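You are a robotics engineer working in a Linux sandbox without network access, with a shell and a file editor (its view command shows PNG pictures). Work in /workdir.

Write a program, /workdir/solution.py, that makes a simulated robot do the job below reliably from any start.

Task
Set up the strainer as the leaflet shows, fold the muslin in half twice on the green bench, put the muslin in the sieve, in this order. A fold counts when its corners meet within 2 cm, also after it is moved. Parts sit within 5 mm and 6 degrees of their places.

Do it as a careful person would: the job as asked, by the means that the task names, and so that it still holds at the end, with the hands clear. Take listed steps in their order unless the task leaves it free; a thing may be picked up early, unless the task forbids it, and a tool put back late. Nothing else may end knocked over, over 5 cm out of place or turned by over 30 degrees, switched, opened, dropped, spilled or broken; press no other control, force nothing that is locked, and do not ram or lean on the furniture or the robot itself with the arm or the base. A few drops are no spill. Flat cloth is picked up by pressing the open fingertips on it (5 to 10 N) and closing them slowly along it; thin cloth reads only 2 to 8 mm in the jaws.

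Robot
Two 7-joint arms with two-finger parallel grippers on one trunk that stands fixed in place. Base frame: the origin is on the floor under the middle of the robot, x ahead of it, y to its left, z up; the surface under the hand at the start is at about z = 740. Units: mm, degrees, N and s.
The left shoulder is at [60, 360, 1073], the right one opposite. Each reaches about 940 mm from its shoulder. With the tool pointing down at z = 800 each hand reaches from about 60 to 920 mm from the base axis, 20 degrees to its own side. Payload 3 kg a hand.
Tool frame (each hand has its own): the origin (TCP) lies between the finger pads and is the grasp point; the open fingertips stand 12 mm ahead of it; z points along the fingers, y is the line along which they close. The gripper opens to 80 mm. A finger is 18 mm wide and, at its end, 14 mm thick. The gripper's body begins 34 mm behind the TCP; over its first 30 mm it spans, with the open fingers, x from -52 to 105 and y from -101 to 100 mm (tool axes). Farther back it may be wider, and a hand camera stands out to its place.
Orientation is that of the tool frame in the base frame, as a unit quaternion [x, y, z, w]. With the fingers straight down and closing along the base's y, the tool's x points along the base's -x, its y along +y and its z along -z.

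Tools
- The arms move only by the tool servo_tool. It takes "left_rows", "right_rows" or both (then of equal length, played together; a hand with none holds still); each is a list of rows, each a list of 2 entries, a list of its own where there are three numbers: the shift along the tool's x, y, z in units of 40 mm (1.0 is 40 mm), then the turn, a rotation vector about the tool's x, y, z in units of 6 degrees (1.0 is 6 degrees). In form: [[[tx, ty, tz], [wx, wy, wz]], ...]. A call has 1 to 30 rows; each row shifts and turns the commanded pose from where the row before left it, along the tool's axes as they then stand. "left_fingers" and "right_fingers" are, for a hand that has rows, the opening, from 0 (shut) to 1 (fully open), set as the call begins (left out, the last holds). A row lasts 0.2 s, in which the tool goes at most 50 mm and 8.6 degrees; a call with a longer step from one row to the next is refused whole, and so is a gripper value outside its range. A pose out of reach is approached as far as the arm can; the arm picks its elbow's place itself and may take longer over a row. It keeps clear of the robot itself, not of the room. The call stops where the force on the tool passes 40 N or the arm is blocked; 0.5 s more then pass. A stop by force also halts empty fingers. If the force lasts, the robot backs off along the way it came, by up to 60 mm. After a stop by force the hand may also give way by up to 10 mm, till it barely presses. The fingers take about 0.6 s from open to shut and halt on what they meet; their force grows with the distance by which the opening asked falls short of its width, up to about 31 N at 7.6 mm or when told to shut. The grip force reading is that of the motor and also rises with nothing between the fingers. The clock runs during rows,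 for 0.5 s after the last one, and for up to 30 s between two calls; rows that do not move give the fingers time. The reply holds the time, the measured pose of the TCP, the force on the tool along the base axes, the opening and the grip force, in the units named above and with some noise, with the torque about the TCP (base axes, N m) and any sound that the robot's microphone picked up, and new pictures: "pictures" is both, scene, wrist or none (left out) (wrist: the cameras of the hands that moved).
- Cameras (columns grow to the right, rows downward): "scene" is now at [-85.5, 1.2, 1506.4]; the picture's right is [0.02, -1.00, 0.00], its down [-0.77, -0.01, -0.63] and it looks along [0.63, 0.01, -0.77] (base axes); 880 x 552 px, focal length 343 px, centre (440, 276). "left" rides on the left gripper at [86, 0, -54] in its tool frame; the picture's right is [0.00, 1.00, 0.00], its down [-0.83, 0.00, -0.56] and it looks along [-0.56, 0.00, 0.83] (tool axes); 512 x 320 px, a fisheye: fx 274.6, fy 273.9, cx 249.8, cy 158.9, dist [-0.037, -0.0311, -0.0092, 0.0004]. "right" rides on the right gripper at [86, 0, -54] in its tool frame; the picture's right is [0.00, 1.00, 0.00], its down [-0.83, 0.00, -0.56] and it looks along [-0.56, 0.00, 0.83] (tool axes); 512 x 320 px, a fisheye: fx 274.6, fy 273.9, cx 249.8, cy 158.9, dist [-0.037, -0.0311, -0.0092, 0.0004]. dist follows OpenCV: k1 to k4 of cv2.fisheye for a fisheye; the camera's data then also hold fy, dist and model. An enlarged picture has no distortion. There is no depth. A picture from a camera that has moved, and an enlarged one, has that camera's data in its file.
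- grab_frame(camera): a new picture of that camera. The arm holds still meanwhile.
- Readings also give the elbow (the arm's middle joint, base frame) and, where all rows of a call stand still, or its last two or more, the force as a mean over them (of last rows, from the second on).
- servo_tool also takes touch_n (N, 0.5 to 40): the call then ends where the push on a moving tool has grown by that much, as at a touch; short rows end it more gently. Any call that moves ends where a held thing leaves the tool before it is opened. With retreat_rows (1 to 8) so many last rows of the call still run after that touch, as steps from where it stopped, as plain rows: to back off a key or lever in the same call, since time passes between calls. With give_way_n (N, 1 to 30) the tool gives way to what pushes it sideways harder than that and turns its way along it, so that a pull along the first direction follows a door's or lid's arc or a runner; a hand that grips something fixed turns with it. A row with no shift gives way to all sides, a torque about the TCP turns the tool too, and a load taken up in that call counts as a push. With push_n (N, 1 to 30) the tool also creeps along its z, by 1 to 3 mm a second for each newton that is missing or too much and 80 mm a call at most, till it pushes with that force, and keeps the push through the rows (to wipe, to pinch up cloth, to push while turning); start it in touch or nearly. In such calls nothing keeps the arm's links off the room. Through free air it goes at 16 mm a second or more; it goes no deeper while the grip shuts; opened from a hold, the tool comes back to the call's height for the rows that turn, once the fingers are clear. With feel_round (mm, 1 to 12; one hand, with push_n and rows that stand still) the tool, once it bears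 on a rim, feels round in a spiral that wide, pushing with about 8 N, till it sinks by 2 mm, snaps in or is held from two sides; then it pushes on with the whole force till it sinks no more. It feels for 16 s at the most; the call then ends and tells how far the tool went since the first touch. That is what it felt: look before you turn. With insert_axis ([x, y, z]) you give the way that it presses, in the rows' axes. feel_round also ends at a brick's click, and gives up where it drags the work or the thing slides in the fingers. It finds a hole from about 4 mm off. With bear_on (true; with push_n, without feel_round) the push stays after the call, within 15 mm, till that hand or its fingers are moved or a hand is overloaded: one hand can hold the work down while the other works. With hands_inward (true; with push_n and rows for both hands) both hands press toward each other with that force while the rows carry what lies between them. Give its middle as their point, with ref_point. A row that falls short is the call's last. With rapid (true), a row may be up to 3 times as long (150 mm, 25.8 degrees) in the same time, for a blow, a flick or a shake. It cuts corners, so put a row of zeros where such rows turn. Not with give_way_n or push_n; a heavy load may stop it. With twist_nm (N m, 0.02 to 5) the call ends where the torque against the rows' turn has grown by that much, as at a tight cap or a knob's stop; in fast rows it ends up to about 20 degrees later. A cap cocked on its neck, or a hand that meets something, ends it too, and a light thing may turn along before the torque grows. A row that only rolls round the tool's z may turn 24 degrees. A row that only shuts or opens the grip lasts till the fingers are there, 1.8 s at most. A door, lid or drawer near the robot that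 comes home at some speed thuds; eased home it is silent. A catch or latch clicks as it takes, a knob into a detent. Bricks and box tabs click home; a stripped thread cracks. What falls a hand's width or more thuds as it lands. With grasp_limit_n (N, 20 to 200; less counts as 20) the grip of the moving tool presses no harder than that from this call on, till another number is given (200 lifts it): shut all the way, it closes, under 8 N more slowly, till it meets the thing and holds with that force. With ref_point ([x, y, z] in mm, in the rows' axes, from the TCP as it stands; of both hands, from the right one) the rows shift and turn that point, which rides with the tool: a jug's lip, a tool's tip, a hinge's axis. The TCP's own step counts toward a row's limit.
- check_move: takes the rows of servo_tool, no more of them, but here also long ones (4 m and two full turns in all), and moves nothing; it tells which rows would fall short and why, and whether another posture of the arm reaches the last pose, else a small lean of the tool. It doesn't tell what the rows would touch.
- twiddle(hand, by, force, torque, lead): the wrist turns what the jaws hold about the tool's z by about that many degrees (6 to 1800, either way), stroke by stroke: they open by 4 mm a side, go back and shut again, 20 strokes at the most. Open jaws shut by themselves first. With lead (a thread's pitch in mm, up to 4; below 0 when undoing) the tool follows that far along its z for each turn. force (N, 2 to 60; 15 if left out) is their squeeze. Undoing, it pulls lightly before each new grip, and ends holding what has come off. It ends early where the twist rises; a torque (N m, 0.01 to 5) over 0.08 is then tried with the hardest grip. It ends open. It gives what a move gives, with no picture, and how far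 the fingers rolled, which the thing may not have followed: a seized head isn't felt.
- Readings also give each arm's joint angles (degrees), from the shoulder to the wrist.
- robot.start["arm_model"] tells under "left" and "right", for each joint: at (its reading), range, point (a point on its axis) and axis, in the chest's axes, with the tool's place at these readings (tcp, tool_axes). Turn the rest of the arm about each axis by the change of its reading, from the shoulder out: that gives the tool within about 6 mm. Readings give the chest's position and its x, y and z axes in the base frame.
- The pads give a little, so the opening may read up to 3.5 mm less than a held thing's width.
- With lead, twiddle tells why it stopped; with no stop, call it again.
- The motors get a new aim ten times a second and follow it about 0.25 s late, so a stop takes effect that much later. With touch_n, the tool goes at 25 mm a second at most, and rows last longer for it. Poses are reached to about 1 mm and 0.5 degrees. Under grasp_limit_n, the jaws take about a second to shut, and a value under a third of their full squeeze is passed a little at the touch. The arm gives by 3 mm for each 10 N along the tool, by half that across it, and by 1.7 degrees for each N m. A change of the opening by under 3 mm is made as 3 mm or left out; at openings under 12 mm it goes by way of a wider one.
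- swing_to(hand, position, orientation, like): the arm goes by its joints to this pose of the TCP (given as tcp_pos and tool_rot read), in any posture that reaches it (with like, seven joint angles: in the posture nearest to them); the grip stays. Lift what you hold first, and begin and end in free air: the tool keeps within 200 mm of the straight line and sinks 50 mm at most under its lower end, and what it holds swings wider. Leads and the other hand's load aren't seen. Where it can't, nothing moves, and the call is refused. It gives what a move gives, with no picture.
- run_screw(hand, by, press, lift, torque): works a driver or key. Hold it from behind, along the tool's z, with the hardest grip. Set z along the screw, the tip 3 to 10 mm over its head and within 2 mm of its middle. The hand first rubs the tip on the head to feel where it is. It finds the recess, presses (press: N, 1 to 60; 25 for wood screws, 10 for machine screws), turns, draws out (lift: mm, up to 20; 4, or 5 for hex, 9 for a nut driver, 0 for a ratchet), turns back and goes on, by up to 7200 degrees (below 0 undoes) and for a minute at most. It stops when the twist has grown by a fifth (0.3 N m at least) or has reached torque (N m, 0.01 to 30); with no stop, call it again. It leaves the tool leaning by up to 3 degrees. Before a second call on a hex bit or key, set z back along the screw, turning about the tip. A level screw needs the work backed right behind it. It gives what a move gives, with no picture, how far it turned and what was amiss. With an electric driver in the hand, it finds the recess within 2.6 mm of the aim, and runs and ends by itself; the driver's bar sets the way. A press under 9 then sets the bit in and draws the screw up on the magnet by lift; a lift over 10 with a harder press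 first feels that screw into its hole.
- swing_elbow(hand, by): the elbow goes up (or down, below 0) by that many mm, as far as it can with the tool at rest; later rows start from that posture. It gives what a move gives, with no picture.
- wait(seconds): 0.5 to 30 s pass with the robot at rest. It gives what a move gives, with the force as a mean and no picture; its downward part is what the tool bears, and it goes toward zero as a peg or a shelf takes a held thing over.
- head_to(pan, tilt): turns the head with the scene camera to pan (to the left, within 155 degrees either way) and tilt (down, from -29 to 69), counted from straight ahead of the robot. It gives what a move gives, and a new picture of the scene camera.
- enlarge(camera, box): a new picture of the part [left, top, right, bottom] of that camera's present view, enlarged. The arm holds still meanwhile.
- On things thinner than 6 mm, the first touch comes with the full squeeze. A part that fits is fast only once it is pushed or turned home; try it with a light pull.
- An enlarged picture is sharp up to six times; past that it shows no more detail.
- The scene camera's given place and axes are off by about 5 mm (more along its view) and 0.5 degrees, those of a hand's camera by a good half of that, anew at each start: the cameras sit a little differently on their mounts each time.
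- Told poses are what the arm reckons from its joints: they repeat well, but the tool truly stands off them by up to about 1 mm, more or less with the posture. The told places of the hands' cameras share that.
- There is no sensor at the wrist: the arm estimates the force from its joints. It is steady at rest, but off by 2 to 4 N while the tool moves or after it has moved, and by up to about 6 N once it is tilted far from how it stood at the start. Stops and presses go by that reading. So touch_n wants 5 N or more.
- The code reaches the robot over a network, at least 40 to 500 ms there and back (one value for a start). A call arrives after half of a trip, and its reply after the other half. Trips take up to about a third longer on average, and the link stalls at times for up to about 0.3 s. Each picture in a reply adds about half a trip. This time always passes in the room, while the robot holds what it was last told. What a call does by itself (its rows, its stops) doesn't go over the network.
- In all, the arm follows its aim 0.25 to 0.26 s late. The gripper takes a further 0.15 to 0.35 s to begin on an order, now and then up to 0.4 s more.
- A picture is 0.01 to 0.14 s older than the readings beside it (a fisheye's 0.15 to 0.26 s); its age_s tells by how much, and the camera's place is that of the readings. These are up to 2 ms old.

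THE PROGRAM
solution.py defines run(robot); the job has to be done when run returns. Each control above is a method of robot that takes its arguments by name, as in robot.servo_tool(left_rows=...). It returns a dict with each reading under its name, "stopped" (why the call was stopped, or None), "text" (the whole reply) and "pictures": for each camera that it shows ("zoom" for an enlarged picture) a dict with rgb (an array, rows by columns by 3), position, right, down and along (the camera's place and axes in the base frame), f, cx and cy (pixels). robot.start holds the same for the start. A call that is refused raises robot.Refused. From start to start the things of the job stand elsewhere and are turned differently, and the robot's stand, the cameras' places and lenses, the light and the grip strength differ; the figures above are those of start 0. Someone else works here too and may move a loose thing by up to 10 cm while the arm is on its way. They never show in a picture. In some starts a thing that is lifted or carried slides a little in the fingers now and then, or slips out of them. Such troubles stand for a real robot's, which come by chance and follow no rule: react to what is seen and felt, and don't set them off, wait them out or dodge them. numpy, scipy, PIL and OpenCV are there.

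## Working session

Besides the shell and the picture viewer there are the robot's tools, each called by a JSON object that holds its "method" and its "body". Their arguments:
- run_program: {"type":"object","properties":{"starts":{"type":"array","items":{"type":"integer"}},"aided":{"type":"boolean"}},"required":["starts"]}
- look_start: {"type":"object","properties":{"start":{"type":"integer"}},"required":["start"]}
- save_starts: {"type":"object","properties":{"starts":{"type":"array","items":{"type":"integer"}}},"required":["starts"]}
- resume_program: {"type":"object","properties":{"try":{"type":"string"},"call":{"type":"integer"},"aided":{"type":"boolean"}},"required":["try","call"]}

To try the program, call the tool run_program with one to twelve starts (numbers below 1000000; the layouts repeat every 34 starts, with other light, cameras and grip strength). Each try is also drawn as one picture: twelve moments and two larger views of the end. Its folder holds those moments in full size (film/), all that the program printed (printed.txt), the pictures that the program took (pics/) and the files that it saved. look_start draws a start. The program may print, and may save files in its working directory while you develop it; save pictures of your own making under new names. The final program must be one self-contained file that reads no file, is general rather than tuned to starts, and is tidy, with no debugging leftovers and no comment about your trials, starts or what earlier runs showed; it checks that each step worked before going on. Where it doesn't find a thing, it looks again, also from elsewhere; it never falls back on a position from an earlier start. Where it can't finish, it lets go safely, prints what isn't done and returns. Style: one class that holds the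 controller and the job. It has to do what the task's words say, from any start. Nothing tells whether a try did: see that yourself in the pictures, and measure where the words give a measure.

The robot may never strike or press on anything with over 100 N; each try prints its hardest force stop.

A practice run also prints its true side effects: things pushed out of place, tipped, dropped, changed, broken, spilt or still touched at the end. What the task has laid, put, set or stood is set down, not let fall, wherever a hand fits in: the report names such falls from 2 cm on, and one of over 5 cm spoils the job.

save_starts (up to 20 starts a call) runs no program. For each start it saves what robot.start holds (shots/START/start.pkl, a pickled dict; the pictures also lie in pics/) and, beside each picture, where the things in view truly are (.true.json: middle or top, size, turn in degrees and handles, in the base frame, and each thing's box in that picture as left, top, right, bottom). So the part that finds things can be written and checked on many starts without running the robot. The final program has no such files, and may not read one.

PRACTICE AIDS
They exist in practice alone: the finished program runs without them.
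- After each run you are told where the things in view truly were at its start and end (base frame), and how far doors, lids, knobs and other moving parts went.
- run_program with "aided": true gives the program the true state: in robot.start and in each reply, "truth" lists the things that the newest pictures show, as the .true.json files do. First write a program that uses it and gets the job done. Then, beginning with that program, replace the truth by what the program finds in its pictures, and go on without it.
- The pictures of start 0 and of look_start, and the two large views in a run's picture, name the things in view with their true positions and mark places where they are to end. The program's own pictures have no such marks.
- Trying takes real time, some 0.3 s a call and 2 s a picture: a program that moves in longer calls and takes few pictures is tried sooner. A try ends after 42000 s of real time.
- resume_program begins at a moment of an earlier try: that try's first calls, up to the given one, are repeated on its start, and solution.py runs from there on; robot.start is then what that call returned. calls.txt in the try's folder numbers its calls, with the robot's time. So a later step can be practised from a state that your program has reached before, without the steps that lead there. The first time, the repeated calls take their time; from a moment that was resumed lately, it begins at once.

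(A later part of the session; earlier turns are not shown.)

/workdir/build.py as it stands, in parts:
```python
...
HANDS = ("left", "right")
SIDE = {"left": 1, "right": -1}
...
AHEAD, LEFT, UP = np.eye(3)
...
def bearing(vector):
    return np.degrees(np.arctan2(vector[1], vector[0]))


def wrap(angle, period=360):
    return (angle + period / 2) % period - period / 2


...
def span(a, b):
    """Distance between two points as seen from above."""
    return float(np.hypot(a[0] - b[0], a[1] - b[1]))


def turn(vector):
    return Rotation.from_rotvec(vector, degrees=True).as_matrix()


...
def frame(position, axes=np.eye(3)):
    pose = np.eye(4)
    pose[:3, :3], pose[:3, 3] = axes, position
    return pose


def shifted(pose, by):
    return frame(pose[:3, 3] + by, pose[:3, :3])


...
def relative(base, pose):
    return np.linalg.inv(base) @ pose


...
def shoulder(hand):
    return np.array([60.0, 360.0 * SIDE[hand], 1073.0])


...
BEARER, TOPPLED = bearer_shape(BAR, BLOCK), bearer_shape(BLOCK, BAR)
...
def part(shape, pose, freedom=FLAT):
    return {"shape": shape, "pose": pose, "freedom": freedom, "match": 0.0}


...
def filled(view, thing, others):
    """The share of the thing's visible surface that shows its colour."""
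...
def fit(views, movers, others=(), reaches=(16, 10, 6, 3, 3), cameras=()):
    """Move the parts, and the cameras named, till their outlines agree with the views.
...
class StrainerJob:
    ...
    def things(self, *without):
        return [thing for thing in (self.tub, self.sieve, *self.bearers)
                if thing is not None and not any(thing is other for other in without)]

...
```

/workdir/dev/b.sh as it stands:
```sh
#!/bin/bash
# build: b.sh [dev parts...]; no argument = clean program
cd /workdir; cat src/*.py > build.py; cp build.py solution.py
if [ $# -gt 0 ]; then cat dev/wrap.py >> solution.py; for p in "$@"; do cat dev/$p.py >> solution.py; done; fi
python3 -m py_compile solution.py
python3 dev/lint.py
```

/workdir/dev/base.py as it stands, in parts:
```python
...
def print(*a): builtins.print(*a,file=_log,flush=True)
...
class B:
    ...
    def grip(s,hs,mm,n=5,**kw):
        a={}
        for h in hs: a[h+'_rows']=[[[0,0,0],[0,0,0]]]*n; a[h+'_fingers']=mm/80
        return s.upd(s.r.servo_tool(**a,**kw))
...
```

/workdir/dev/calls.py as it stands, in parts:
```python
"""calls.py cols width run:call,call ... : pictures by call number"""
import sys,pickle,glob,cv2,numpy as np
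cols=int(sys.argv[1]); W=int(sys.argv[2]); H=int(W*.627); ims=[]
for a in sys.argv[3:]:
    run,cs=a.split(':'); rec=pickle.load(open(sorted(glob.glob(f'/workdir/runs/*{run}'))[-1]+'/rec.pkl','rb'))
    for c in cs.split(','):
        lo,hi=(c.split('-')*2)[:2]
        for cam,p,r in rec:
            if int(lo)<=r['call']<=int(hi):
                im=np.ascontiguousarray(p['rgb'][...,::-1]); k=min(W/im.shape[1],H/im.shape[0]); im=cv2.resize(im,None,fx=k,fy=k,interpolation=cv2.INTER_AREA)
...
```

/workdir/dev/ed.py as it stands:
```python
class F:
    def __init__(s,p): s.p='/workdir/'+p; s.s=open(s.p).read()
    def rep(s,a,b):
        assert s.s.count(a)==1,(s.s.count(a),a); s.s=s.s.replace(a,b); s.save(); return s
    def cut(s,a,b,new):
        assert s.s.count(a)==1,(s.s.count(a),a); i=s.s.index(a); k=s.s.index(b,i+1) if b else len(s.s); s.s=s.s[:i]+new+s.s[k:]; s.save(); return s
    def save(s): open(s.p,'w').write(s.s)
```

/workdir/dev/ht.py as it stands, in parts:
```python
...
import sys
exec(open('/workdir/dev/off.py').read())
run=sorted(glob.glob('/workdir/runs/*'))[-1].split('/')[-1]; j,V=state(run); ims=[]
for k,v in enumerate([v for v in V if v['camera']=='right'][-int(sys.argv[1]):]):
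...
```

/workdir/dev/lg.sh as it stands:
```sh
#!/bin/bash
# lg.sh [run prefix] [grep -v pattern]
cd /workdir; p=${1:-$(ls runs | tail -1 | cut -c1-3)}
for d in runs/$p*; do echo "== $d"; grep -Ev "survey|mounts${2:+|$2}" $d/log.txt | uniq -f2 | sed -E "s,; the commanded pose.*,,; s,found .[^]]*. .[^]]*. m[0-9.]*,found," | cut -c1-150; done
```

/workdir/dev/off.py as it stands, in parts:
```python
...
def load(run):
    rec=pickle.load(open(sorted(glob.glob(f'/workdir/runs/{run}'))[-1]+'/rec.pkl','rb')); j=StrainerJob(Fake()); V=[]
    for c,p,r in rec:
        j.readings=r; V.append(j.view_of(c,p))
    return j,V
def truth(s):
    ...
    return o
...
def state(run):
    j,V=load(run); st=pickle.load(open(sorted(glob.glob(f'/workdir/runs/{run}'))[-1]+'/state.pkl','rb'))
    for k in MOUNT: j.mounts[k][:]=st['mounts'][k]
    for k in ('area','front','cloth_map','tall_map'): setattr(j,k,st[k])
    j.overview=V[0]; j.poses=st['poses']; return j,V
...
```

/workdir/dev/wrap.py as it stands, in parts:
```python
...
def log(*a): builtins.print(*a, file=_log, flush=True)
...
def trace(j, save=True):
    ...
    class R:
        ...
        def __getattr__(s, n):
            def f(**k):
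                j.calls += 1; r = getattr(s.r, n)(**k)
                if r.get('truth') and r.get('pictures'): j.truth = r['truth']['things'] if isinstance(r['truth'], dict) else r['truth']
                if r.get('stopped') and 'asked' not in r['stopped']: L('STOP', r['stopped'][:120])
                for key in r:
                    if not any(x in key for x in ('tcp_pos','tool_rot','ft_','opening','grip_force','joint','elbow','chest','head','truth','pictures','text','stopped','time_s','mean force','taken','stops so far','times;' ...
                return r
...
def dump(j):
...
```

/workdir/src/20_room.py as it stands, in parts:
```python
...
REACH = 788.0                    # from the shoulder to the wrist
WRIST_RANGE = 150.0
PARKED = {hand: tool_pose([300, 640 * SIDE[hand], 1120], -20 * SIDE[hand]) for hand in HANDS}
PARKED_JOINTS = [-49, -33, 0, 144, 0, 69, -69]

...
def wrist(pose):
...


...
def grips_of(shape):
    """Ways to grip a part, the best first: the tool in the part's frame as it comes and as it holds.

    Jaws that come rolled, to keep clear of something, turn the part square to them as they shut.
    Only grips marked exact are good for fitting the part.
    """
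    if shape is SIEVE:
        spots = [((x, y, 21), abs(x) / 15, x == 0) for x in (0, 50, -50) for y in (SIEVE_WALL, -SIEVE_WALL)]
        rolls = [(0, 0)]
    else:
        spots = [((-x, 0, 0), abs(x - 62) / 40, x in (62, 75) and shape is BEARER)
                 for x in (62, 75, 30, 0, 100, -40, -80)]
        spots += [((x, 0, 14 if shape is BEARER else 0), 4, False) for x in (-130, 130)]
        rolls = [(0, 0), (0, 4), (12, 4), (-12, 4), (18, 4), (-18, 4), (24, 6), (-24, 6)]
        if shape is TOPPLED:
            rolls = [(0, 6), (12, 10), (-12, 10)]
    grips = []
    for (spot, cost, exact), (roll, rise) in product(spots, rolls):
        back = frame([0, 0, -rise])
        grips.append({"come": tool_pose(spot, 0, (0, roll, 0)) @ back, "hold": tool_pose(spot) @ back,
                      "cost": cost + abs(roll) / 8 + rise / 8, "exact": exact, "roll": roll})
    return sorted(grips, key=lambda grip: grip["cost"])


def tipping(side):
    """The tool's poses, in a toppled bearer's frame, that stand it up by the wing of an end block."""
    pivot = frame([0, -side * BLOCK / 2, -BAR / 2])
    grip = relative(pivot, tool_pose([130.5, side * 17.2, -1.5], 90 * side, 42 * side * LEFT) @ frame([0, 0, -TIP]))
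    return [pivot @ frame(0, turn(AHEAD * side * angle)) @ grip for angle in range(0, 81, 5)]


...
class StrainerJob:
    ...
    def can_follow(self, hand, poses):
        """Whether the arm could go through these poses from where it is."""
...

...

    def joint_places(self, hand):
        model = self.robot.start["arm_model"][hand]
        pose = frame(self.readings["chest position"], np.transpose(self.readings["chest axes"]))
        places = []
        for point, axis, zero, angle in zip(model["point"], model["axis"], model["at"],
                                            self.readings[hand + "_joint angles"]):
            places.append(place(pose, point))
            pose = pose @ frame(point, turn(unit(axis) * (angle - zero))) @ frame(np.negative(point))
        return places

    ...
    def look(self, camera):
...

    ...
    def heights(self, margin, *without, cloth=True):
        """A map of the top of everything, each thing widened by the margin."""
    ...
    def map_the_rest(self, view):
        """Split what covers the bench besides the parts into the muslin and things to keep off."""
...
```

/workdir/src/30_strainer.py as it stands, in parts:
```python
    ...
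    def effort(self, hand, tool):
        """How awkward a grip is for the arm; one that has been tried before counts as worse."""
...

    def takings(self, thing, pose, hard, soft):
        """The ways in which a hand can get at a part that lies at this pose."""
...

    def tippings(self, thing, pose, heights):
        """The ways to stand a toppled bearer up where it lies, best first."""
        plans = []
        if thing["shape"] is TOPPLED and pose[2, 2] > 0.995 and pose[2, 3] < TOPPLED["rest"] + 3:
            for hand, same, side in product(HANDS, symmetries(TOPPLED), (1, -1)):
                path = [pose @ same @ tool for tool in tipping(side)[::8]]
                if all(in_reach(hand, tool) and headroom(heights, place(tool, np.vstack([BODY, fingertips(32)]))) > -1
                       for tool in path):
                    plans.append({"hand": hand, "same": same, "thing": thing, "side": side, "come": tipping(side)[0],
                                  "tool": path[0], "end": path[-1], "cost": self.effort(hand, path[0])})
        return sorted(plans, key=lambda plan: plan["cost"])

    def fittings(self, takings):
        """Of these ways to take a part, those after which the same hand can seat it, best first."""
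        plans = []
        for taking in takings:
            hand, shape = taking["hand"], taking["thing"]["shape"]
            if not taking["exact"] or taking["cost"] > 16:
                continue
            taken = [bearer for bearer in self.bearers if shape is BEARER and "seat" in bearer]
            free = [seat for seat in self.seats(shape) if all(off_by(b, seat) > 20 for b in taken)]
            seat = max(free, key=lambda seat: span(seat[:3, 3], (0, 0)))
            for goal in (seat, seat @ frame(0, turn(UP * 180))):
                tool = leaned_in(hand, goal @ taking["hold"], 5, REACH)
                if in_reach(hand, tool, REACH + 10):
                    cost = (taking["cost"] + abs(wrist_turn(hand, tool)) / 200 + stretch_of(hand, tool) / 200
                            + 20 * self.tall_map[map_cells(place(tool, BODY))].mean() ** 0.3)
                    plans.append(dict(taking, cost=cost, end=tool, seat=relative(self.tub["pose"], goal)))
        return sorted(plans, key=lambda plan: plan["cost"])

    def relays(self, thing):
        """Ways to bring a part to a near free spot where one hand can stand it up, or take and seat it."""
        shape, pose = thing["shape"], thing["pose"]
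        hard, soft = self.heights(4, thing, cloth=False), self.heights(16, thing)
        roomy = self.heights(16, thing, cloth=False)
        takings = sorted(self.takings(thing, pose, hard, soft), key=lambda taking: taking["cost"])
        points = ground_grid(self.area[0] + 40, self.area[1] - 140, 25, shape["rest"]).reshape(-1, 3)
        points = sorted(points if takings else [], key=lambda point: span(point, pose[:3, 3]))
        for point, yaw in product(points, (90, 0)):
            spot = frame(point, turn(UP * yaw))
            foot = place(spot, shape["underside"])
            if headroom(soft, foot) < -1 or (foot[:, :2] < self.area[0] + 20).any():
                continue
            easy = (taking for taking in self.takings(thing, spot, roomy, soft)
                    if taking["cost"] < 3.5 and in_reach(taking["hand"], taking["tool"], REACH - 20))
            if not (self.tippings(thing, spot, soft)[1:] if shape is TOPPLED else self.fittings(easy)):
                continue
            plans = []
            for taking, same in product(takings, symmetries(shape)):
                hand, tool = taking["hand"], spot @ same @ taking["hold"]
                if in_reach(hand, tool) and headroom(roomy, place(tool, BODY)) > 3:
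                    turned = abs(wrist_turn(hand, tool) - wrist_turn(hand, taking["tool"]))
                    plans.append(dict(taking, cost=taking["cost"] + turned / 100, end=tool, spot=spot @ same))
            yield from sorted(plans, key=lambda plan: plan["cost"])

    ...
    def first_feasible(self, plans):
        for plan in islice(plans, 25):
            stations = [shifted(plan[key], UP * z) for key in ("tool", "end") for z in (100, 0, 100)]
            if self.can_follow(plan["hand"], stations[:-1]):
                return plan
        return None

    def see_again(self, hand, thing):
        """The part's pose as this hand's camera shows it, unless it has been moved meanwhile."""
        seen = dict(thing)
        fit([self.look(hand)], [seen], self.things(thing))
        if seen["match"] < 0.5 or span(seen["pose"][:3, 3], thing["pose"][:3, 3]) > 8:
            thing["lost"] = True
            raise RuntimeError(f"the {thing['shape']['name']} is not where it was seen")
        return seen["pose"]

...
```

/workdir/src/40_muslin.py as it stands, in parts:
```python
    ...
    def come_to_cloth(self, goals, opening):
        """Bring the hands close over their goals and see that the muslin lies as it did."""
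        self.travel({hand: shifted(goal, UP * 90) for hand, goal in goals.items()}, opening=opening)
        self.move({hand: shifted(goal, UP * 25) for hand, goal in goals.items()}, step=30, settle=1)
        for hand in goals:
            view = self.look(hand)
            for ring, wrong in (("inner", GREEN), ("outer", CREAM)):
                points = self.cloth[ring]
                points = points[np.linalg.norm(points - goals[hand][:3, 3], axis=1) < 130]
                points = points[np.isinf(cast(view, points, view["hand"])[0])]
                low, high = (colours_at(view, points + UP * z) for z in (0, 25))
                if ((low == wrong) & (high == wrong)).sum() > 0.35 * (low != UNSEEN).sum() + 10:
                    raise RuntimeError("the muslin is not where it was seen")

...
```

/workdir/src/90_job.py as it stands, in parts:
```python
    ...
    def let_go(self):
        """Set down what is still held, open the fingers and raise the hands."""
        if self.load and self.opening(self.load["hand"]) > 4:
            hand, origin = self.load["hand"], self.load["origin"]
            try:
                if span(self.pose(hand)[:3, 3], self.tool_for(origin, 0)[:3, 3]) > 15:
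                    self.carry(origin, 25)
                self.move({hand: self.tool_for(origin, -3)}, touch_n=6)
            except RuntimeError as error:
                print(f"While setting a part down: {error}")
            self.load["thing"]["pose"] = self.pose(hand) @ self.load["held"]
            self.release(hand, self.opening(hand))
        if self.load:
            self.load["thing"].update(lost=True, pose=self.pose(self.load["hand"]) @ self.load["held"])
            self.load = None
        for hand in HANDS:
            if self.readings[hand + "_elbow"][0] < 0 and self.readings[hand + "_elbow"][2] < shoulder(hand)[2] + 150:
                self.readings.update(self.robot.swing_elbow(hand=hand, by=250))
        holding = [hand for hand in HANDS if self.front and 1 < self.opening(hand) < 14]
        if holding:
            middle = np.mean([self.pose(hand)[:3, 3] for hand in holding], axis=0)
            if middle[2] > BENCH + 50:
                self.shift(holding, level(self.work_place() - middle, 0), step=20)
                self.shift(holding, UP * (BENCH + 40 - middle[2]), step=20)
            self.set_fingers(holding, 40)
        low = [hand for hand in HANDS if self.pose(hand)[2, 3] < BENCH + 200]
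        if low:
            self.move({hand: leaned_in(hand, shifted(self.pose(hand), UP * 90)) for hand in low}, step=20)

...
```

```bash
cd /workdir && cat > /tmp/e.py <<'E'
exec(open('/workdir/dev/ed.py').read())
F('src/30_strainer.py').rep('''                    plans.append({"hand": hand, "same": same, "thing": thing, "side": side, "come": tipping(side)[0],
                                  "tool": path[0], "end": path[-1], "cost": self.effort(hand, path[0])})
        return sorted(plans, key=lambda plan: plan["cost"])
''','''                    room = min(span(wrist(tool), shoulder(arm)) for tool in path for arm in HANDS)
                    cost = self.effort(hand, path[0]) + max(350 - room, 0) / 10
                    plans.append({"hand": hand, "same": same, "thing": thing, "side": side, "cost": cost,
                                  "come": tipping(side)[0], "tool": path[0], "end": path[-1]})
        return cheapest(plans, limit)
''').rep('def tippings(self, thing, pose, heights):','def tippings(self, thing, pose, heights, limit=HOPELESS):'
).rep('self.tippings(thing, spot, soft)[1:] if','self.tippings(thing, spot, soft, EASY) if'
).rep('taking["cost"] < 3.5 and','taking["cost"] < EASY and'
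).rep('taking["cost"] > 16:','taking["cost"] > HOPELESS:'
).rep('''seat=relative(self.tub["pose"], goal)))
        return sorted(plans, key=lambda plan: plan["cost"])''','''seat=relative(self.tub["pose"], goal)))
        return cheapest(plans)'''
).rep('sorted(self.takings(thing, pose, hard, soft), key=lambda taking: taking["cost"])','cheapest(self.takings(thing, pose, hard, soft))'
).rep('yield from sorted(plans, key=lambda plan: plan["cost"])','yield from cheapest(plans)'
).rep('''            stations = [shifted(plan[key], UP * z) for key in ("tool", "end") for z in (100, 0, 100)]
            if self.can_follow(plan["hand"], stations[:-1]):
''','''            tool, end = plan["tool"], plan["end"]
            stations = [shifted(tool, UP * 130), tool @ frame([0, 0, -38]), tool,
                        shifted(tool, UP * 100), shifted(end, UP * 100), end]
            if self.can_follow(plan["hand"], stations):
''')
F('src/20_room.py').rep('''def tipping(side):''','''def cheapest(plans, limit=np.inf):
    return sorted((plan for plan in plans if plan["cost"] < limit), key=lambda plan: plan["cost"])


def tipping(side):''').rep('return sorted(grips, key=lambda grip: grip["cost"])','return cheapest(grips)'
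).rep('''WRIST_RANGE = 150.0
''','''WRIST_RANGE = 150.0
EASY, HOPELESS = 3.5, 16.0       # bounds on the cost of a way to take a part
''').rep('''    def joint_places(self, hand):''','''    def raise_elbow(self, hand):
        self.readings.update(self.robot.swing_elbow(hand=hand, by=250))

    def joint_places(self, hand):''')
F('src/90_job.py').rep('self.readings.update(self.robot.swing_elbow(hand=hand, by=250))','self.raise_elbow(hand)')
F('src/40_muslin.py').rep('''        for hand in goals:
            view = self.look(hand)
''','''        for hand in goals:
            if len(goals) > 1 and self.readings[hand + "_elbow"][1] * SIDE[hand] < 220:
                self.raise_elbow(hand)
            view = self.look(hand)
''')
E
python3 /tmp/e.py; cat > /tmp/a.py <<'E'
exec(open('/workdir/dev/off.py').read())
import os
seen=set()
for d in sorted(glob.glob('/workdir/runs/*'))[::-1]:
    s=int(d.split('start')[1]); L=s%34
    if L in seen or not os.path.exists(d+'/rec.pkl') or not os.path.exists(d+'/state.pkl'): continue
    try:
        j,V=state(os.path.basename(d))
        if j.area is None: continue
    except Exception as e: continue
    rec=pickle.load(open(d+'/rec.pkl','rb'))
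    if rec[0][2]['time_s']>15: continue
    seen.add(L)
    T=truth(s); j.tub,j.sieve,j.bearers=T[0],T[1],T[2:]
    j.map_the_rest(V[1])
    b=min(j.bearers,key=lambda b:span(b['pose'][:3,3],j.tub['pose'][:3,3])); b['shape']=TOPPLED; b['pose']=j.tub['pose']@frame([0,30,84],turn(UP*20))
    t=time.time(); p=next(j.relays(b),None)
    print(L,j.area.ravel().round(),None if p is None else (p['hand'],p['spot'][:2,3],round(bearing(p['spot'][:3,0])),[(q['hand'],round(q['cost'],1)) for q in j.tippings(b,p['spot'],j.heights(4,b))]),round(time.time()-t,1))
E
python3 /tmp/a.py
```

```text
3 [ 348. -644. 1072.  744.] ('right', array([ 513., -429.]), 90, [('right', np.float64(1.8))]) 0.2
2 [ 300. -744. 1020.  644.] ('right', array([ 415., -504.]), 90, [('right', np.float64(2.3))]) 0.2
21 [ 444. -792. 1172.  596.] ('right', array([ 659., -652.]), 0, [('right', np.float64(1.7)), ('right', np.float64(2.2))]) 0.2
13 [ 348. -744. 1072.  644.] ('right', array([ 538., -529.]), 0, [('right', np.float64(1.5)), ('right', np.float64(2.0))]) 0.2
12 [ 348. -644. 1072.  744.] ('right', array([ 513., -304.]), 90, [('right', np.float64(1.7))]) 0.1
8 [ 252. -796.  972.  596.] ('right', array([ 367., -531.]), 90, [('right', np.float64(2.5))]) 0.2
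7 [ 348. -696. 1076.  696.] ('right', array([ 513., -631.]), 0, [('right', np.float64(2.4))]) 0.1
6 [ 300. -696. 1020.  696.] ('right', array([ 440., -481.]), 90, [('right', np.float64(2.6))]) 0.2
20 [ 444. -844. 1172.  544.] ('right', array([ 509., -679.]), 90, [('right', np.float64(1.9))]) 0.1
9 [ 348. -692. 1072.  696.] ('right', array([ 688., -602.]), 0, [('right', np.float64(1.7)), ('right', np.float64(2.2))]) 0.1
5 [ 300. -744. 1020.  644.] ('right', array([ 540., -654.]), 0, [('right', np.float64(1.4)), ('right', np.float64(2.0))]) 0.3
4 [ 348. -696. 1072.  696.] ('right', array([ 563., -531.]), 0, [('right', np.float64(1.4)), ('right', np.float64(1.8))]) 0.1
1 [ 396. -796. 1124.  596.] ('right', array([ 686., -681.]), 0, [('right', np.float64(2.3))]) 0.1
11 [ 348. -792. 1072.  596.] ('right', array([ 613., -727.]), 0, [('right', np.float64(1.7)), ('right', np.float64(2.2))]) 0.1
10 [ 396. -692. 1124.  696.] ('right', array([ 686., -652.]), 0, [('right', np.float64(1.7)), ('right', np.float64(2.2))]) 0.1
0 [ 300. -796. 1024.  596.] ('right', array([ 390., -556.]), 90, [('right', np.float64(1.5))]) 0.1
25 [ 252. -696.  976.  696.] ('right', array([ 542., -606.]), 0, [('right', np.float64(1.4)), ('right', np.float64(1.9)), ('right', np.float64(2.4))]) 0.2
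33 [ 448. -724. 1172.  652.] ('right', array([ 663., -659.]), 0, [('right', np.float64(1.7)), ('right', np.float64(2.2))]) 0.2
18 [ 300. -736. 1020.  652.] ('right', array([ 415., -521.]), 90, [('right', np.float64(1.6))]) 0.2
22 [ 288. -680.  992.  692.] ('right', array([ 578., -515.]), 90, [('right', np.float64(2.0))]) 0.1
15 [ 252. -840.  976.  548.] ('right', array([ 567., -700.]), 0, [('right', np.float64(1.6)), ('right', np.float64(2.1))]) 0.1
27 [ 300. -680. 1016.  696.] ('right', array([ 590., -565.]), 0, [('right', np.float64(1.9))]) 0.3
```

```bash
cd /workdir && python3 dev/calls.py 3 420 083_start206:150-164; sed -n '150,165p' runs/083_start206/calls.txt | tr '\n' ';'
```

```text
6
150 244.5 s check_move;151 251.5 s servo_tool;152 251.7 s grab_frame;153 253.3 s servo_tool;154 253.4 s grab_frame;155 255.6 s servo_tool;156 257.3 s servo_tool;157 257.4 s grab_frame;158 257.5 s enlarge;159 258.9 s servo_tool;160 260.6 s servo_tool;161 262.8 s servo_tool;162 264.6 s servo_tool;163 270.8 s servo_tool;164 271.0 s enlarge;165 276.4 s servo_tool;
```

View /workdir/view/a.png

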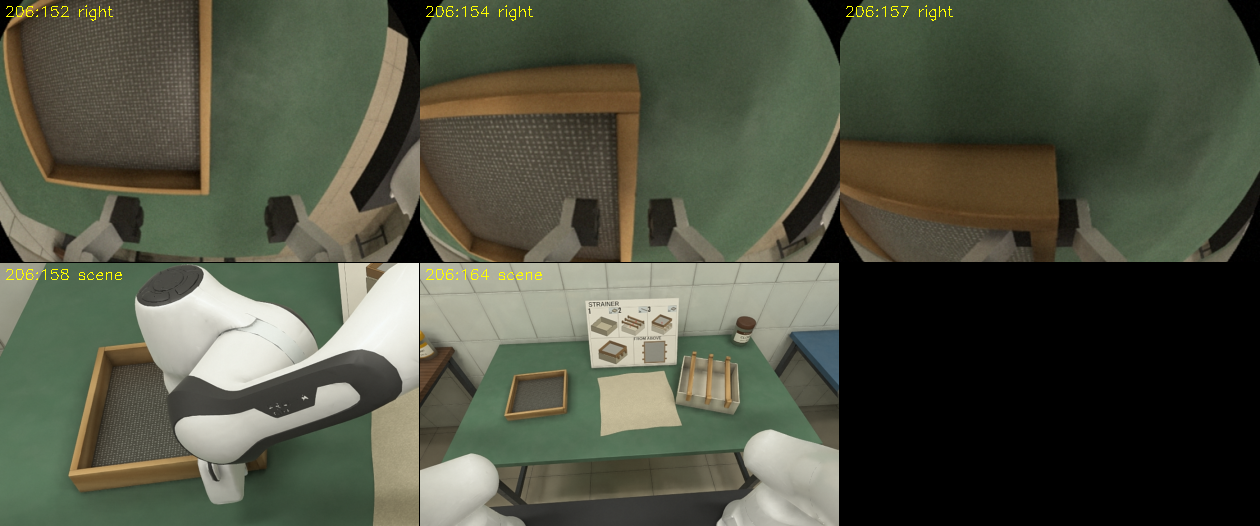

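```bash
cd /workdir && cat > /tmp/a.py <<'E'
exec(open('/workdir/dev/off.py').read())
import os,re
out=[]
for d in sorted(glob.glob('/workdir/runs/0[6-8]*')):
    if not os.path.exists(d+'/rec.pkl'): continue
    s=int(d.split('start')[1]); rec=pickle.load(open(d+'/rec.pkl','rb'))
    if not rec or rec[0][2]['time_s']>15: continue
    j,V=state(os.path.basename(d)); T=truth(s); calls=[r['call'] for _,_,r in rec]
    for m in re.finditer(r'\[(\d+) \d+s\] take (.) (\w+) (-?\d+) (-?\d+) (\d+) g (-?\d+) (-?\d+)',open(d+'/log.txt').read()):
        c=int(m[1]); p=[int(m[4]),int(m[5])]
        t=[t for t in T if t['shape']['name']==m[3] and span(t['pose'][:3,3],p)<4]
        idx=[i for i,k in enumerate(calls) if c<k<=c+5 and rec[i][0]!='scene'][:2]
        if not t or len(idx)<2: continue
        t=t[0]; others=[o for o in T if o is not t]; row=[]
        for dx in (0,25,-25,60,-60):
            r=[]
            for i in idx:
                v=V[i]; ax=t['pose'][:3,0] if m[3]=='bearer' else max((t['pose'][:3,0],t['pose'][:3,1]),key=lambda a:abs(a@v['hand'][0]['pose'][:3,0]))
                q=part(t['shape'],shifted(t['pose'],ax*dx)); p0=q['pose']; fit([v],[q],others)
                r+=[q['match'] if span(q['pose'][:3,3],p0[:3,3])<8 else 0,filled(v,q,others+v['hand'])]
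            row.append(r)
        out.append((m[3],s,row))
for n in ('bearer','sieve'):
    A=np.array([r for k,s,r in out if k==n]); print(n,len(A))
    print('true: sorted low'); print(np.sort(A[:,0],0)[:7].T)
    for k in range(1,5): print(np.percentile(A[:,k],[50,90,100],axis=0).T.ravel())
pickle.dump(out,open('/tmp/sa.pkl','wb'))
E
python3 /tmp/a.py
```

```text
bearer 63
true: sorted low
[[0.92 0.93 0.94 0.94 0.94 0.94 0.95]
 [1.   1.   1.   1.   1.   1.   1.  ]
 [0.93 0.93 0.94 0.94 0.94 0.94 0.94]
 [1.   1.   1.   1.   1.   1.   1.  ]]
[0.   0.   0.79 1.   1.   1.   0.86 0.9  0.93 0.98 1.   1.  ]
[0.   0.   0.81 0.99 1.   1.   0.   0.9  0.93 1.   1.   1.  ]
[0.   0.   0.89 0.96 0.98 1.   0.85 0.91 0.94 0.98 1.   1.  ]
[0.   0.   0.89 0.89 0.98 0.99 0.   0.9  0.94 1.   1.   1.  ]
sieve 16
true: sorted low
[[0.94 0.95 0.95 0.95 0.96 0.96 0.96]
 [1.   1.   1.   1.   1.   1.   1.  ]
 [0.   0.76 0.8  0.9  0.9  0.9  0.91]
 [0.18 0.89 1.   1.   1.   1.   1.  ]]
[0.   0.   0.55 1.   1.   1.   0.68 0.83 0.84 0.87 1.   1.  ]
[0.   0.   0.   1.   1.   1.   0.72 0.84 0.85 0.89 1.   1.  ]
[0.   0.   0.44 0.66 0.7  0.83 0.   0.72 0.72 0.75 0.78 0.79]
[0.   0.19 0.44 0.69 0.84 0.84 0.69 0.73 0.96 0.73 0.79 1.  ]
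```

```bash
cd /workdir && cat > /tmp/e.py <<'E'
exec(open('/workdir/dev/ed.py').read())
F('src/30_strainer.py').rep('''        seen = dict(thing)
        fit([self.look(hand)], [seen], self.things(thing))
        if seen["match"] < 0.5 or span(''','''        seen, view = dict(thing), self.look(hand)
        fit([view], [seen], self.things(thing))
        likeness = seen["match"] * filled(view, seen, self.things(thing) + view["hand"])
        if likeness < 0.6 or span(''')
F('dev/wrap.py').rep("'every row',","'every row','hardest press',")
E
python3 /tmp/e.py; dev/b.sh full
```

```text
(no output)
```

{"method": "run_program", "body": {"starts": [240,241,208,214,215,218]}}

```text
start 240: the program ran to its end; ended at 756 s after 397 calls; force stops 0; side effects: none; picture: runs/084_start240/film.png
truly, at the start (base frame, mm): straining tub middle [615.0, -385.0, 777.0], turned -19.0 degrees; wooden bearer middle [444.0, 285.0, 759.0], turned 95.0 degrees; wooden bearer middle [385.0, -25.0, 759.0], turned -93.0 degrees; wooden bearer middle [391.0, -322.0, 759.0], turned -92.0 degrees; sieve middle [636.0, 266.0, 758.0], turned -85.0 degrees; muslin middle [579.0, -69.0, 740.0], its own corners [[400.0, 84.0, 741.0], [427.0, -238.0, 741.0], [750.0, -217.0, 741.0], [722.0, 105.0, 741.0]], 100% lying open; green bench top [670.0, -50.0, 740.0], turned -90.0 degrees; sieve top [636.0, 266.0, 744.0], turned -85.0 degrees
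truly, at the end (base frame, mm): straining tub middle [619.0, -378.0, 777.0], turned -19.0 degrees; wooden bearer middle [596.0, -449.0, 814.0], turned -19.0 degrees; wooden bearer middle [619.0, -377.0, 814.0], turned -18.0 degrees; wooden bearer middle [642.0, -306.0, 814.0], turned -18.0 degrees; sieve middle [620.0, -378.0, 841.0], turned -19.0 degrees; muslin middle [621.0, -400.0, 831.0], its own corners [[660.0, -503.0, 830.0], [659.0, -498.0, 830.0], [654.0, -495.0, 828.0], [651.0, -491.0, 828.0]], 27% lying open; green bench top [670.0, -50.0, 740.0], turned -90.0 degrees; sieve top [620.0, -378.0, 827.0], turned -19.0 degrees

start 241: the program ran to its end; ended at 550 s after 298 calls; force stops 0; side effects: none; picture: runs/084_start241/film.png
truly, at the start (base frame, mm): straining tub middle [687.0, -312.0, 777.0], turned 0.0 degrees; wooden bearer middle [439.0, 432.0, 759.0], turned 92.0 degrees; wooden bearer middle [394.0, 100.0, 759.0], turned -91.0 degrees; wooden bearer middle [468.0, -277.0, 759.0], turned -117.0 degrees; sieve middle [609.0, 371.0, 758.0], turned 2.0 degrees; muslin middle [617.0, 53.0, 750.0], its own corners [[467.0, 148.0, 741.0], [524.0, -86.0, 741.0], [734.0, -43.0, 741.0], [709.0, 202.0, 741.0]], 57% lying open; green bench top [720.0, 50.0, 740.0], turned -90.0 degrees; sieve top [609.0, 371.0, 744.0], turned 2.0 degrees
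truly, at the end (base frame, mm): straining tub middle [688.0, -312.0, 777.0], turned 0.0 degrees; wooden bearer middle [687.0, -238.0, 814.0], turned -180.0 degrees; wooden bearer middle [688.0, -312.0, 814.0], turned -180.0 degrees; wooden bearer middle [689.0, -387.0, 814.0], turned -180.0 degrees; sieve middle [687.0, -314.0, 841.0], turned -90.0 degrees; muslin middle [699.0, -332.0, 831.0], its own corners [[761.0, -418.0, 830.0], [770.0, -412.0, 829.0], [768.0, -413.0, 828.0], [766.0, -413.0, 828.0]], 27% lying open; green bench top [720.0, 50.0, 740.0], turned -90.0 degrees; sieve top [687.0, -314.0, 827.0], turned 0.0 degrees

start 208: the program ran to its end; ended at 521 s after 253 calls; force stops 0; side effects: none; picture: runs/084_start208/film.png
truly, at the start (base frame, mm): straining tub middle [641.0, -323.0, 777.0], turned -108.0 degrees; wooden bearer middle [436.0, 335.0, 759.0], turned -83.0 degrees; wooden bearer middle [413.0, 21.0, 759.0], turned -98.0 degrees; wooden bearer middle [433.0, -307.0, 759.0], turned 92.0 degrees; sieve middle [644.0, 361.0, 758.0], turned 53.0 degrees; muslin middle [664.0, 7.0, 740.0], its own corners [[470.0, 142.0, 741.0], [529.0, -175.0, 741.0], [847.0, -123.0, 741.0], [788.0, 195.0, 741.0]], 100% lying open; green bench top [720.0, 0.0, 740.0], turned -90.0 degrees; sieve top [644.0, 361.0, 744.0], turned 53.0 degrees; leaflet middle [958.0, 9.0, 873.0], turned -90.0 degrees
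truly, at the end (base frame, mm): straining tub middle [640.0, -323.0, 777.0], turned -108.0 degrees; wooden bearer middle [640.0, -324.0, 814.0], turned -108.0 degrees; wooden bearer middle [711.0, -348.0, 814.0], turned -108.0 degrees; wooden bearer middle [570.0, -298.0, 814.0], turned -109.0 degrees; sieve middle [639.0, -322.0, 841.0], turned -19.0 degrees; muslin middle [638.0, -343.0, 831.0], its own corners [[674.0, -440.0, 830.0], [680.0, -436.0, 830.0], [682.0, -443.0, 829.0], [681.0, -440.0, 828.0]], 28% lying open; green bench top [720.0, 0.0, 740.0], turned -90.0 degrees; sieve top [639.0, -322.0, 827.0], turned -109.0 degrees

start 214: the program ran to its end; ended at 497 s after 256 calls; force stops 0; side effects: none; picture: runs/084_start214/film.png
truly, at the start (base frame, mm): straining tub middle [751.0, -448.0, 777.0], turned 117.0 degrees; wooden bearer middle [489.0, 422.0, 759.0], turned 81.0 degrees; wooden bearer middle [438.0, -4.0, 759.0], turned -91.0 degrees; wooden bearer middle [518.0, -384.0, 759.0], turned 81.0 degrees; sieve middle [687.0, 338.0, 758.0], turned 10.0 degrees; muslin middle [667.0, 3.0, 750.0], its own corners [[517.0, 98.0, 741.0], [574.0, -136.0, 741.0], [784.0, -93.0, 741.0], [759.0, 152.0, 741.0]], 57% lying open; green bench top [770.0, 0.0, 740.0], turned -90.0 degrees; sieve top [687.0, 338.0, 744.0], turned 10.0 degrees
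truly, at the end (base frame, mm): straining tub middle [752.0, -449.0, 777.0], turned 117.0 degrees; wooden bearer middle [686.0, -483.0, 814.0], turned -63.0 degrees; wooden bearer middle [819.0, -414.0, 814.0], turned 117.0 degrees; wooden bearer middle [753.0, -448.0, 814.0], turned -63.0 degrees; sieve middle [752.0, -449.0, 841.0], turned 27.0 degrees; muslin middle [779.0, -443.0, 830.0], its own corners [[886.0, -482.0, 828.0], [804.0, -454.0, 829.0], [879.0, -479.0, 829.0], [868.0, -477.0, 830.0]], 28% lying open; green bench top [770.0, 0.0, 740.0], turned -90.0 degrees; sieve top [752.0, -449.0, 827.0], turned 117.0 degrees

start 215: the program ran to its end; ended at 422 s after 224 calls; force stops 0; side effects: none; picture: runs/084_start215/film.png
truly, at the start (base frame, mm): straining tub middle [671.0, -499.0, 777.0], turned 38.0 degrees; wooden bearer middle [419.0, 245.0, 759.0], turned -92.0 degrees; wooden bearer middle [439.0, -148.0, 759.0], turned -85.0 degrees; wooden bearer middle [391.0, -390.0, 759.0], turned -91.0 degrees; sieve middle [612.0, 247.0, 758.0], turned -8.0 degrees; muslin middle [617.0, -97.0, 750.0], its own corners [[467.0, -2.0, 741.0], [524.0, -236.0, 741.0], [734.0, -193.0, 741.0], [709.0, 52.0, 741.0]], 57% lying open; green bench top [720.0, -100.0, 740.0], turned -90.0 degrees; sieve top [612.0, 247.0, 744.0], turned -8.0 degrees
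truly, at the end (base frame, mm): straining tub middle [671.0, -498.0, 777.0], turned 39.0 degrees; wooden bearer middle [623.0, -440.0, 814.0], turned -141.0 degrees; wooden bearer middle [670.0, -499.0, 814.0], turned -141.0 degrees; wooden bearer middle [717.0, -557.0, 814.0], turned -141.0 degrees; sieve middle [671.0, -498.0, 841.0], turned -51.0 degrees; muslin middle [662.0, -517.0, 831.0], its own corners [[639.0, -618.0, 830.0], [647.0, -619.0, 830.0], [644.0, -621.0, 829.0], [643.0, -620.0, 828.0]], 28% lying open; green bench top [720.0, -100.0, 740.0], turned -90.0 degrees; sieve top [671.0, -498.0, 827.0], turned 39.0 degrees

start 218: the program ran to its end; ended at 472 s after 250 calls; force stops 0; side effects: none; picture: runs/084_start218/film.png
truly, at the start (base frame, mm): straining tub middle [700.0, -488.0, 777.0], turned 85.0 degrees; wooden bearer middle [461.0, 245.0, 759.0], turned -90.0 degrees; wooden bearer middle [452.0, -111.0, 759.0], turned -97.0 degrees; wooden bearer middle [495.0, -473.0, 759.0], turned -88.0 degrees; sieve middle [663.0, 217.0, 758.0], turned -3.0 degrees; muslin middle [667.0, -97.0, 750.0], its own corners [[517.0, -2.0, 741.0], [574.0, -236.0, 741.0], [784.0, -193.0, 741.0], [759.0, 52.0, 741.0]], 57% lying open; green bench top [770.0, -100.0, 740.0], turned -90.0 degrees; sieve top [663.0, 217.0, 744.0], turned -3.0 degrees
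truly, at the end (base frame, mm): straining tub middle [699.0, -487.0, 777.0], turned 85.0 degrees; wooden bearer middle [624.0, -481.0, 814.0], turned -95.0 degrees; wooden bearer middle [774.0, -494.0, 814.0], turned -95.0 degrees; wooden bearer middle [699.0, -487.0, 814.0], turned -95.0 degrees; sieve middle [699.0, -487.0, 841.0], turned -5.0 degrees; muslin middle [725.0, -490.0, 831.0], its own corners [[791.0, -571.0, 828.0], [788.0, -575.0, 828.0], [789.0, -577.0, 829.0], [782.0, -572.0, 830.0]], 26% lying open; green bench top [770.0, -100.0, 740.0], turned -90.0 degrees; sieve top [699.0, -487.0, 827.0], turned 85.0 degrees
```

```bash
cd /workdir && dev/lg.sh 084 " take |  rub 2.0|STOP| a0.[5-8]|front|END"
```

```text
== runs/084_start208
[110 203s]   held [-1.2  0.3  3.8] [0.1 1.6 0.1]
[116 211s]   held [-1.5  0.2  3.7] [0.1 1.6 0.1]
[122 219s]   held [-1.2  0.9  0.3] [0.2 3.5 0. ]
[129 227s]   held [-1.5  0.8  0.6] [ 0.1  3.7 -0.1]
[146 264s] cloth [[468,138],[528,-175],[844,-121],[784,192]] a0.98 m4 s11 
[156 287s] cloth [[376,258],[419,-58],[737,-22],[695,295]] a0.98 m5 s11 
[167 308s] cloth [[386,259],[380,-53],[692,-56],[702,258]] a0.93 m9 s10 
[178 329s] cloth [[377,257],[383,-58],[701,-58],[695,260]] a0.97 m6 s11 
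[187 350s]   jaws [2.2, 2.2]
[196 379s] cloth [[354,178],[333,21],[656,20],[672,180]] a0.49 m11 s7 
[208 405s]   jaws [2.1]
[215 426s] cloth [[540,192],[504,32],[654,14],[684,170]] a0.25 m11 s10 
[226 451s] cloth [[340,98],[330,-56],[488,-71],[512,86]] a0.26 m6 s6 
[226 451s]   overhang 28
[238 475s]   jaws [5.0]
[239 480s]   jaws [3.1]
[250 515s] inspect 9
[252 520s] PRINT The job is done.
== runs/084_start214
[62 114s]   seated [ 1.2  2.  -2.7] [-0.1  0.   0. ] m0.96
[105 186s]   seated [ 1.8  1.  -2.5] [-0.3  0.  -0.1] m0.96
[169 295s] cloth [[421,190],[466,-123],[776,-88],[739,219]] a0.95 m10 s14 
[180 316s] cloth [[430,192],[444,-124],[760,-115],[746,198]] a0.96 m8 s15 
[189 338s]   jaws [2.4, 2.1]
[198 361s] cloth [[411,113],[390,-43],[705,-46],[724,112]] a0.48 m14 s12 
[210 384s]   jaws [2.1]
[217 406s] cloth [[594,123],[568,-34],[712,-42],[732,108]] a0.24 m14 s15 
[228 431s] cloth [[404,30],[380,-116],[536,-135],[567,9]] a0.25 m11 s12 
[228 431s]   overhang 29
[240 453s]   jaws [4.2]
[241 458s]   jaws [2.9]
[253 492s] inspect 6
[255 496s] PRINT The job is done.
== runs/084_start215
[104 167s]   held [ 4.1  0.4 -0. ] [-0.6  0.5 -0.1]
[111 175s]   held [4.  0.6 0.8] [-0.3  0.2 -0.1]
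[134 222s] cloth [[374,196],[366,-115],[680,-134],[692,174]] a0.94 m11 s13 
[138 230s] EXTRA right hand out of reach, approached as far as the arm can row 1
[147 247s] cloth [[378,188],[386,-124],[701,-115],[694,200]] a0.94 m8 s9 
[156 266s]   jaws [2.1, 2.1]
[165 289s] cloth [[362,113],[339,-43],[654,-43],[668,116]] a0.48 m17 s8 
[177 312s]   jaws [2.1]
[184 332s] cloth [[542,124],[502,-30],[656,-46],[681,109]] a0.24 m16 s10 
[195 355s] cloth [[336,30],[333,-120],[492,-133],[510,17]] a0.25 m9 s8 
[195 355s]   overhang 26
[207 376s]   jaws [4.4]
[208 381s]   jaws [3.1]
[220 415s] inspect 8
[223 421s] PRINT The job is done.
== runs/084_start218
[51 88s] PRINT Setback: stopped in row 5 (right hand): the held thing left the tool
[54 95s] hunt [497. 132. 808.]
[60 109s]   found [476.7 197.3 759. ] [89.2 -0.  -0. ] m0.97
[163 275s] cloth [[426,196],[421,-114],[733,-132],[744,177]] a0.94 m12 s13 
[175 297s] cloth [[430,202],[428,-114],[744,-120],[748,196]] a0.96 m6 s10 
[184 316s]   jaws [2.1, 2.1]
[193 340s] cloth [[408,112],[390,-44],[708,-44],[723,113]] a0.48 m12 s11 
[205 363s]   jaws [2.1]
[212 384s] cloth [[598,124],[558,-28],[707,-50],[738,104]] a0.24 m14 s12 
[223 408s] cloth [[393,36],[381,-116],[540,-132],[564,21]] a0.26 m7 s8 
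[223 408s]   overhang 28
[235 430s]   jaws [4.2]
[236 435s]   jaws [3.1]
[247 467s] inspect 13
[249 471s] PRINT The job is done.
== runs/084_start240
[40 73s]   NOT seated [-5.5  1.   3.3] [-0.1  0.5 -0.6] m0.97
[51 88s]   held [-1.   0.5  4.2] [-0.5  0.3  0.2]
[54 91s]   held [-0.8  0.9  3.5] [-1.   0.5 -0.3]
[57 96s]   held [-1.2  0.8  4.6] [-0.7  0.9 -0.3]
[89 150s]   NOT seated [-8.4  1.2  6.6] [ 0.   0.8 -0.5] m0.96
[93 156s] PRINT Setback: the bearer is not where it was seen
[95 160s] hunt [ 607. -380.  821.]
[101 174s]   found [ 614.6 -383.4  813.5] [-18.7   0.2  -0.6] m0.98
[127 219s]   NOT seated [-9.   0.5  5.9] [ 0.   0.8 -0.2] m0.98
[136 231s]   held [-1.4  0.4  6.4] [-0.2 -0.4  0.2]
[139 234s]   held [-1.5  0.4  6.6] [-0.2 -0.4  0.2]
[145 242s]   held [-1.4  0.5  7.1] [-0.2 -1.5  0.2]
[149 252s]   held [-1.3  0.7  6.4] [-0.2 -0.2  0.2]
[192 328s]   rub 2.6 [-1.  -1.3  4.3] [ 0.4 -2.1  0.4]
[202 351s]   NOT seated [-11.7   0.6   9.7] [-0.2  1.3 -1.2] m0.96
[206 357s] PRINT Setback: the bearer is not where it was seen
[208 361s] hunt [ 630. -304.  824.]
[214 375s]   found [ 641.3 -307.7  813.9] [-19.    0.2  -0.8] m0.99
[238 417s]   NOT seated [-11.9   0.9   9.8] [-0.2  1.3 -1.3] m0.99
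[242 423s] PRINT Setback: the bearer is not where it was seen
[244 427s] hunt [ 630. -303.  824.]
[250 441s]   found [ 641.2 -306.4  813.9] [-18.6   0.1  -0.7] m0.98
[310 549s] cloth [[398,80],[431,-238],[744,-214],[718,104]] a0.97 m7 s12 
[321 572s] cloth [[334,204],[324,-112],[639,-132],[651,186]] a0.97 m8 s12 
[330 589s]   jaws [2.0, 2.3]
[339 617s] cloth [[302,124],[280,-30],[604,-36],[621,124]] a0.49 m12 s10 
[351 641s]   jaws [2.3]
[358 662s] cloth [[479,130],[467,-30],[616,-39],[626,117]] a0.24 m8 s9 
[369 686s] cloth [[297,30],[278,-122],[438,-128],[456,22]] a0.25 m9 s10 
[369 686s]   overhang 28
[381 711s]   jaws [4.9] [ -95. -108. 1211.]
[382 716s]   jaws [3.2] [ -59. -153. 1296.]
[384 722s]   jaws [3.2]
[394 750s] inspect 9
[396 755s] PRINT The job is done.
== runs/084_start241
[81 140s]   NOT seated [-6.2  0.8  3.5] [ 0.   0.6 -1.1] m0.96
[85 147s] PRINT Setback: the bearer is not where it was seen
[87 153s] hunt [ 681. -237.  817.]
[93 166s]   found [ 685.9 -237.9  814.5] [ 0.3  0.1 -0.7] m0.98
[175 278s]   held [-0.   0.8 -3.7] [-0.4  0.7  0.1]
[181 289s]   seated [-3.1 -0.2  1.6] [-0.1  0.1  0. ] m0.97
[199 326s] cloth [[373,230],[426,-82],[734,-41],[690,266]] a0.95 m10 s14 
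[210 345s] cloth [[386,235],[378,-77],[690,-82],[700,234]] a0.93 m9 s13 
[221 365s] cloth [[382,230],[386,-84],[702,-81],[698,237]] a0.94 m7 s10 
[230 386s]   jaws [2.4, 2.4]
[239 414s] cloth [[357,156],[334,0],[652,-4],[670,156]] a0.48 m14 s6 
[251 437s]   jaws [2.0]
[252 443s]   jaws [2.4]
[258 458s] cloth [[530,158],[510,0],[661,-2],[672,156]] a0.24 m14 s10 
[270 484s] cloth [[332,58],[326,-90],[489,-106],[506,43]] a0.26 m9 s10 
[270 484s]   overhang 32
[282 506s]   jaws [4.0]
[283 511s]   jaws [3.2]
[295 544s] inspect 11
[297 549s] PRINT The job is done.
```

```bash
cd /workdir && python3 dev/tops.py 084_start214 5 5; cp view/a.png view/b.png; python3 dev/calls.py 3 420 084_start214:220-256
```

```text
12
```

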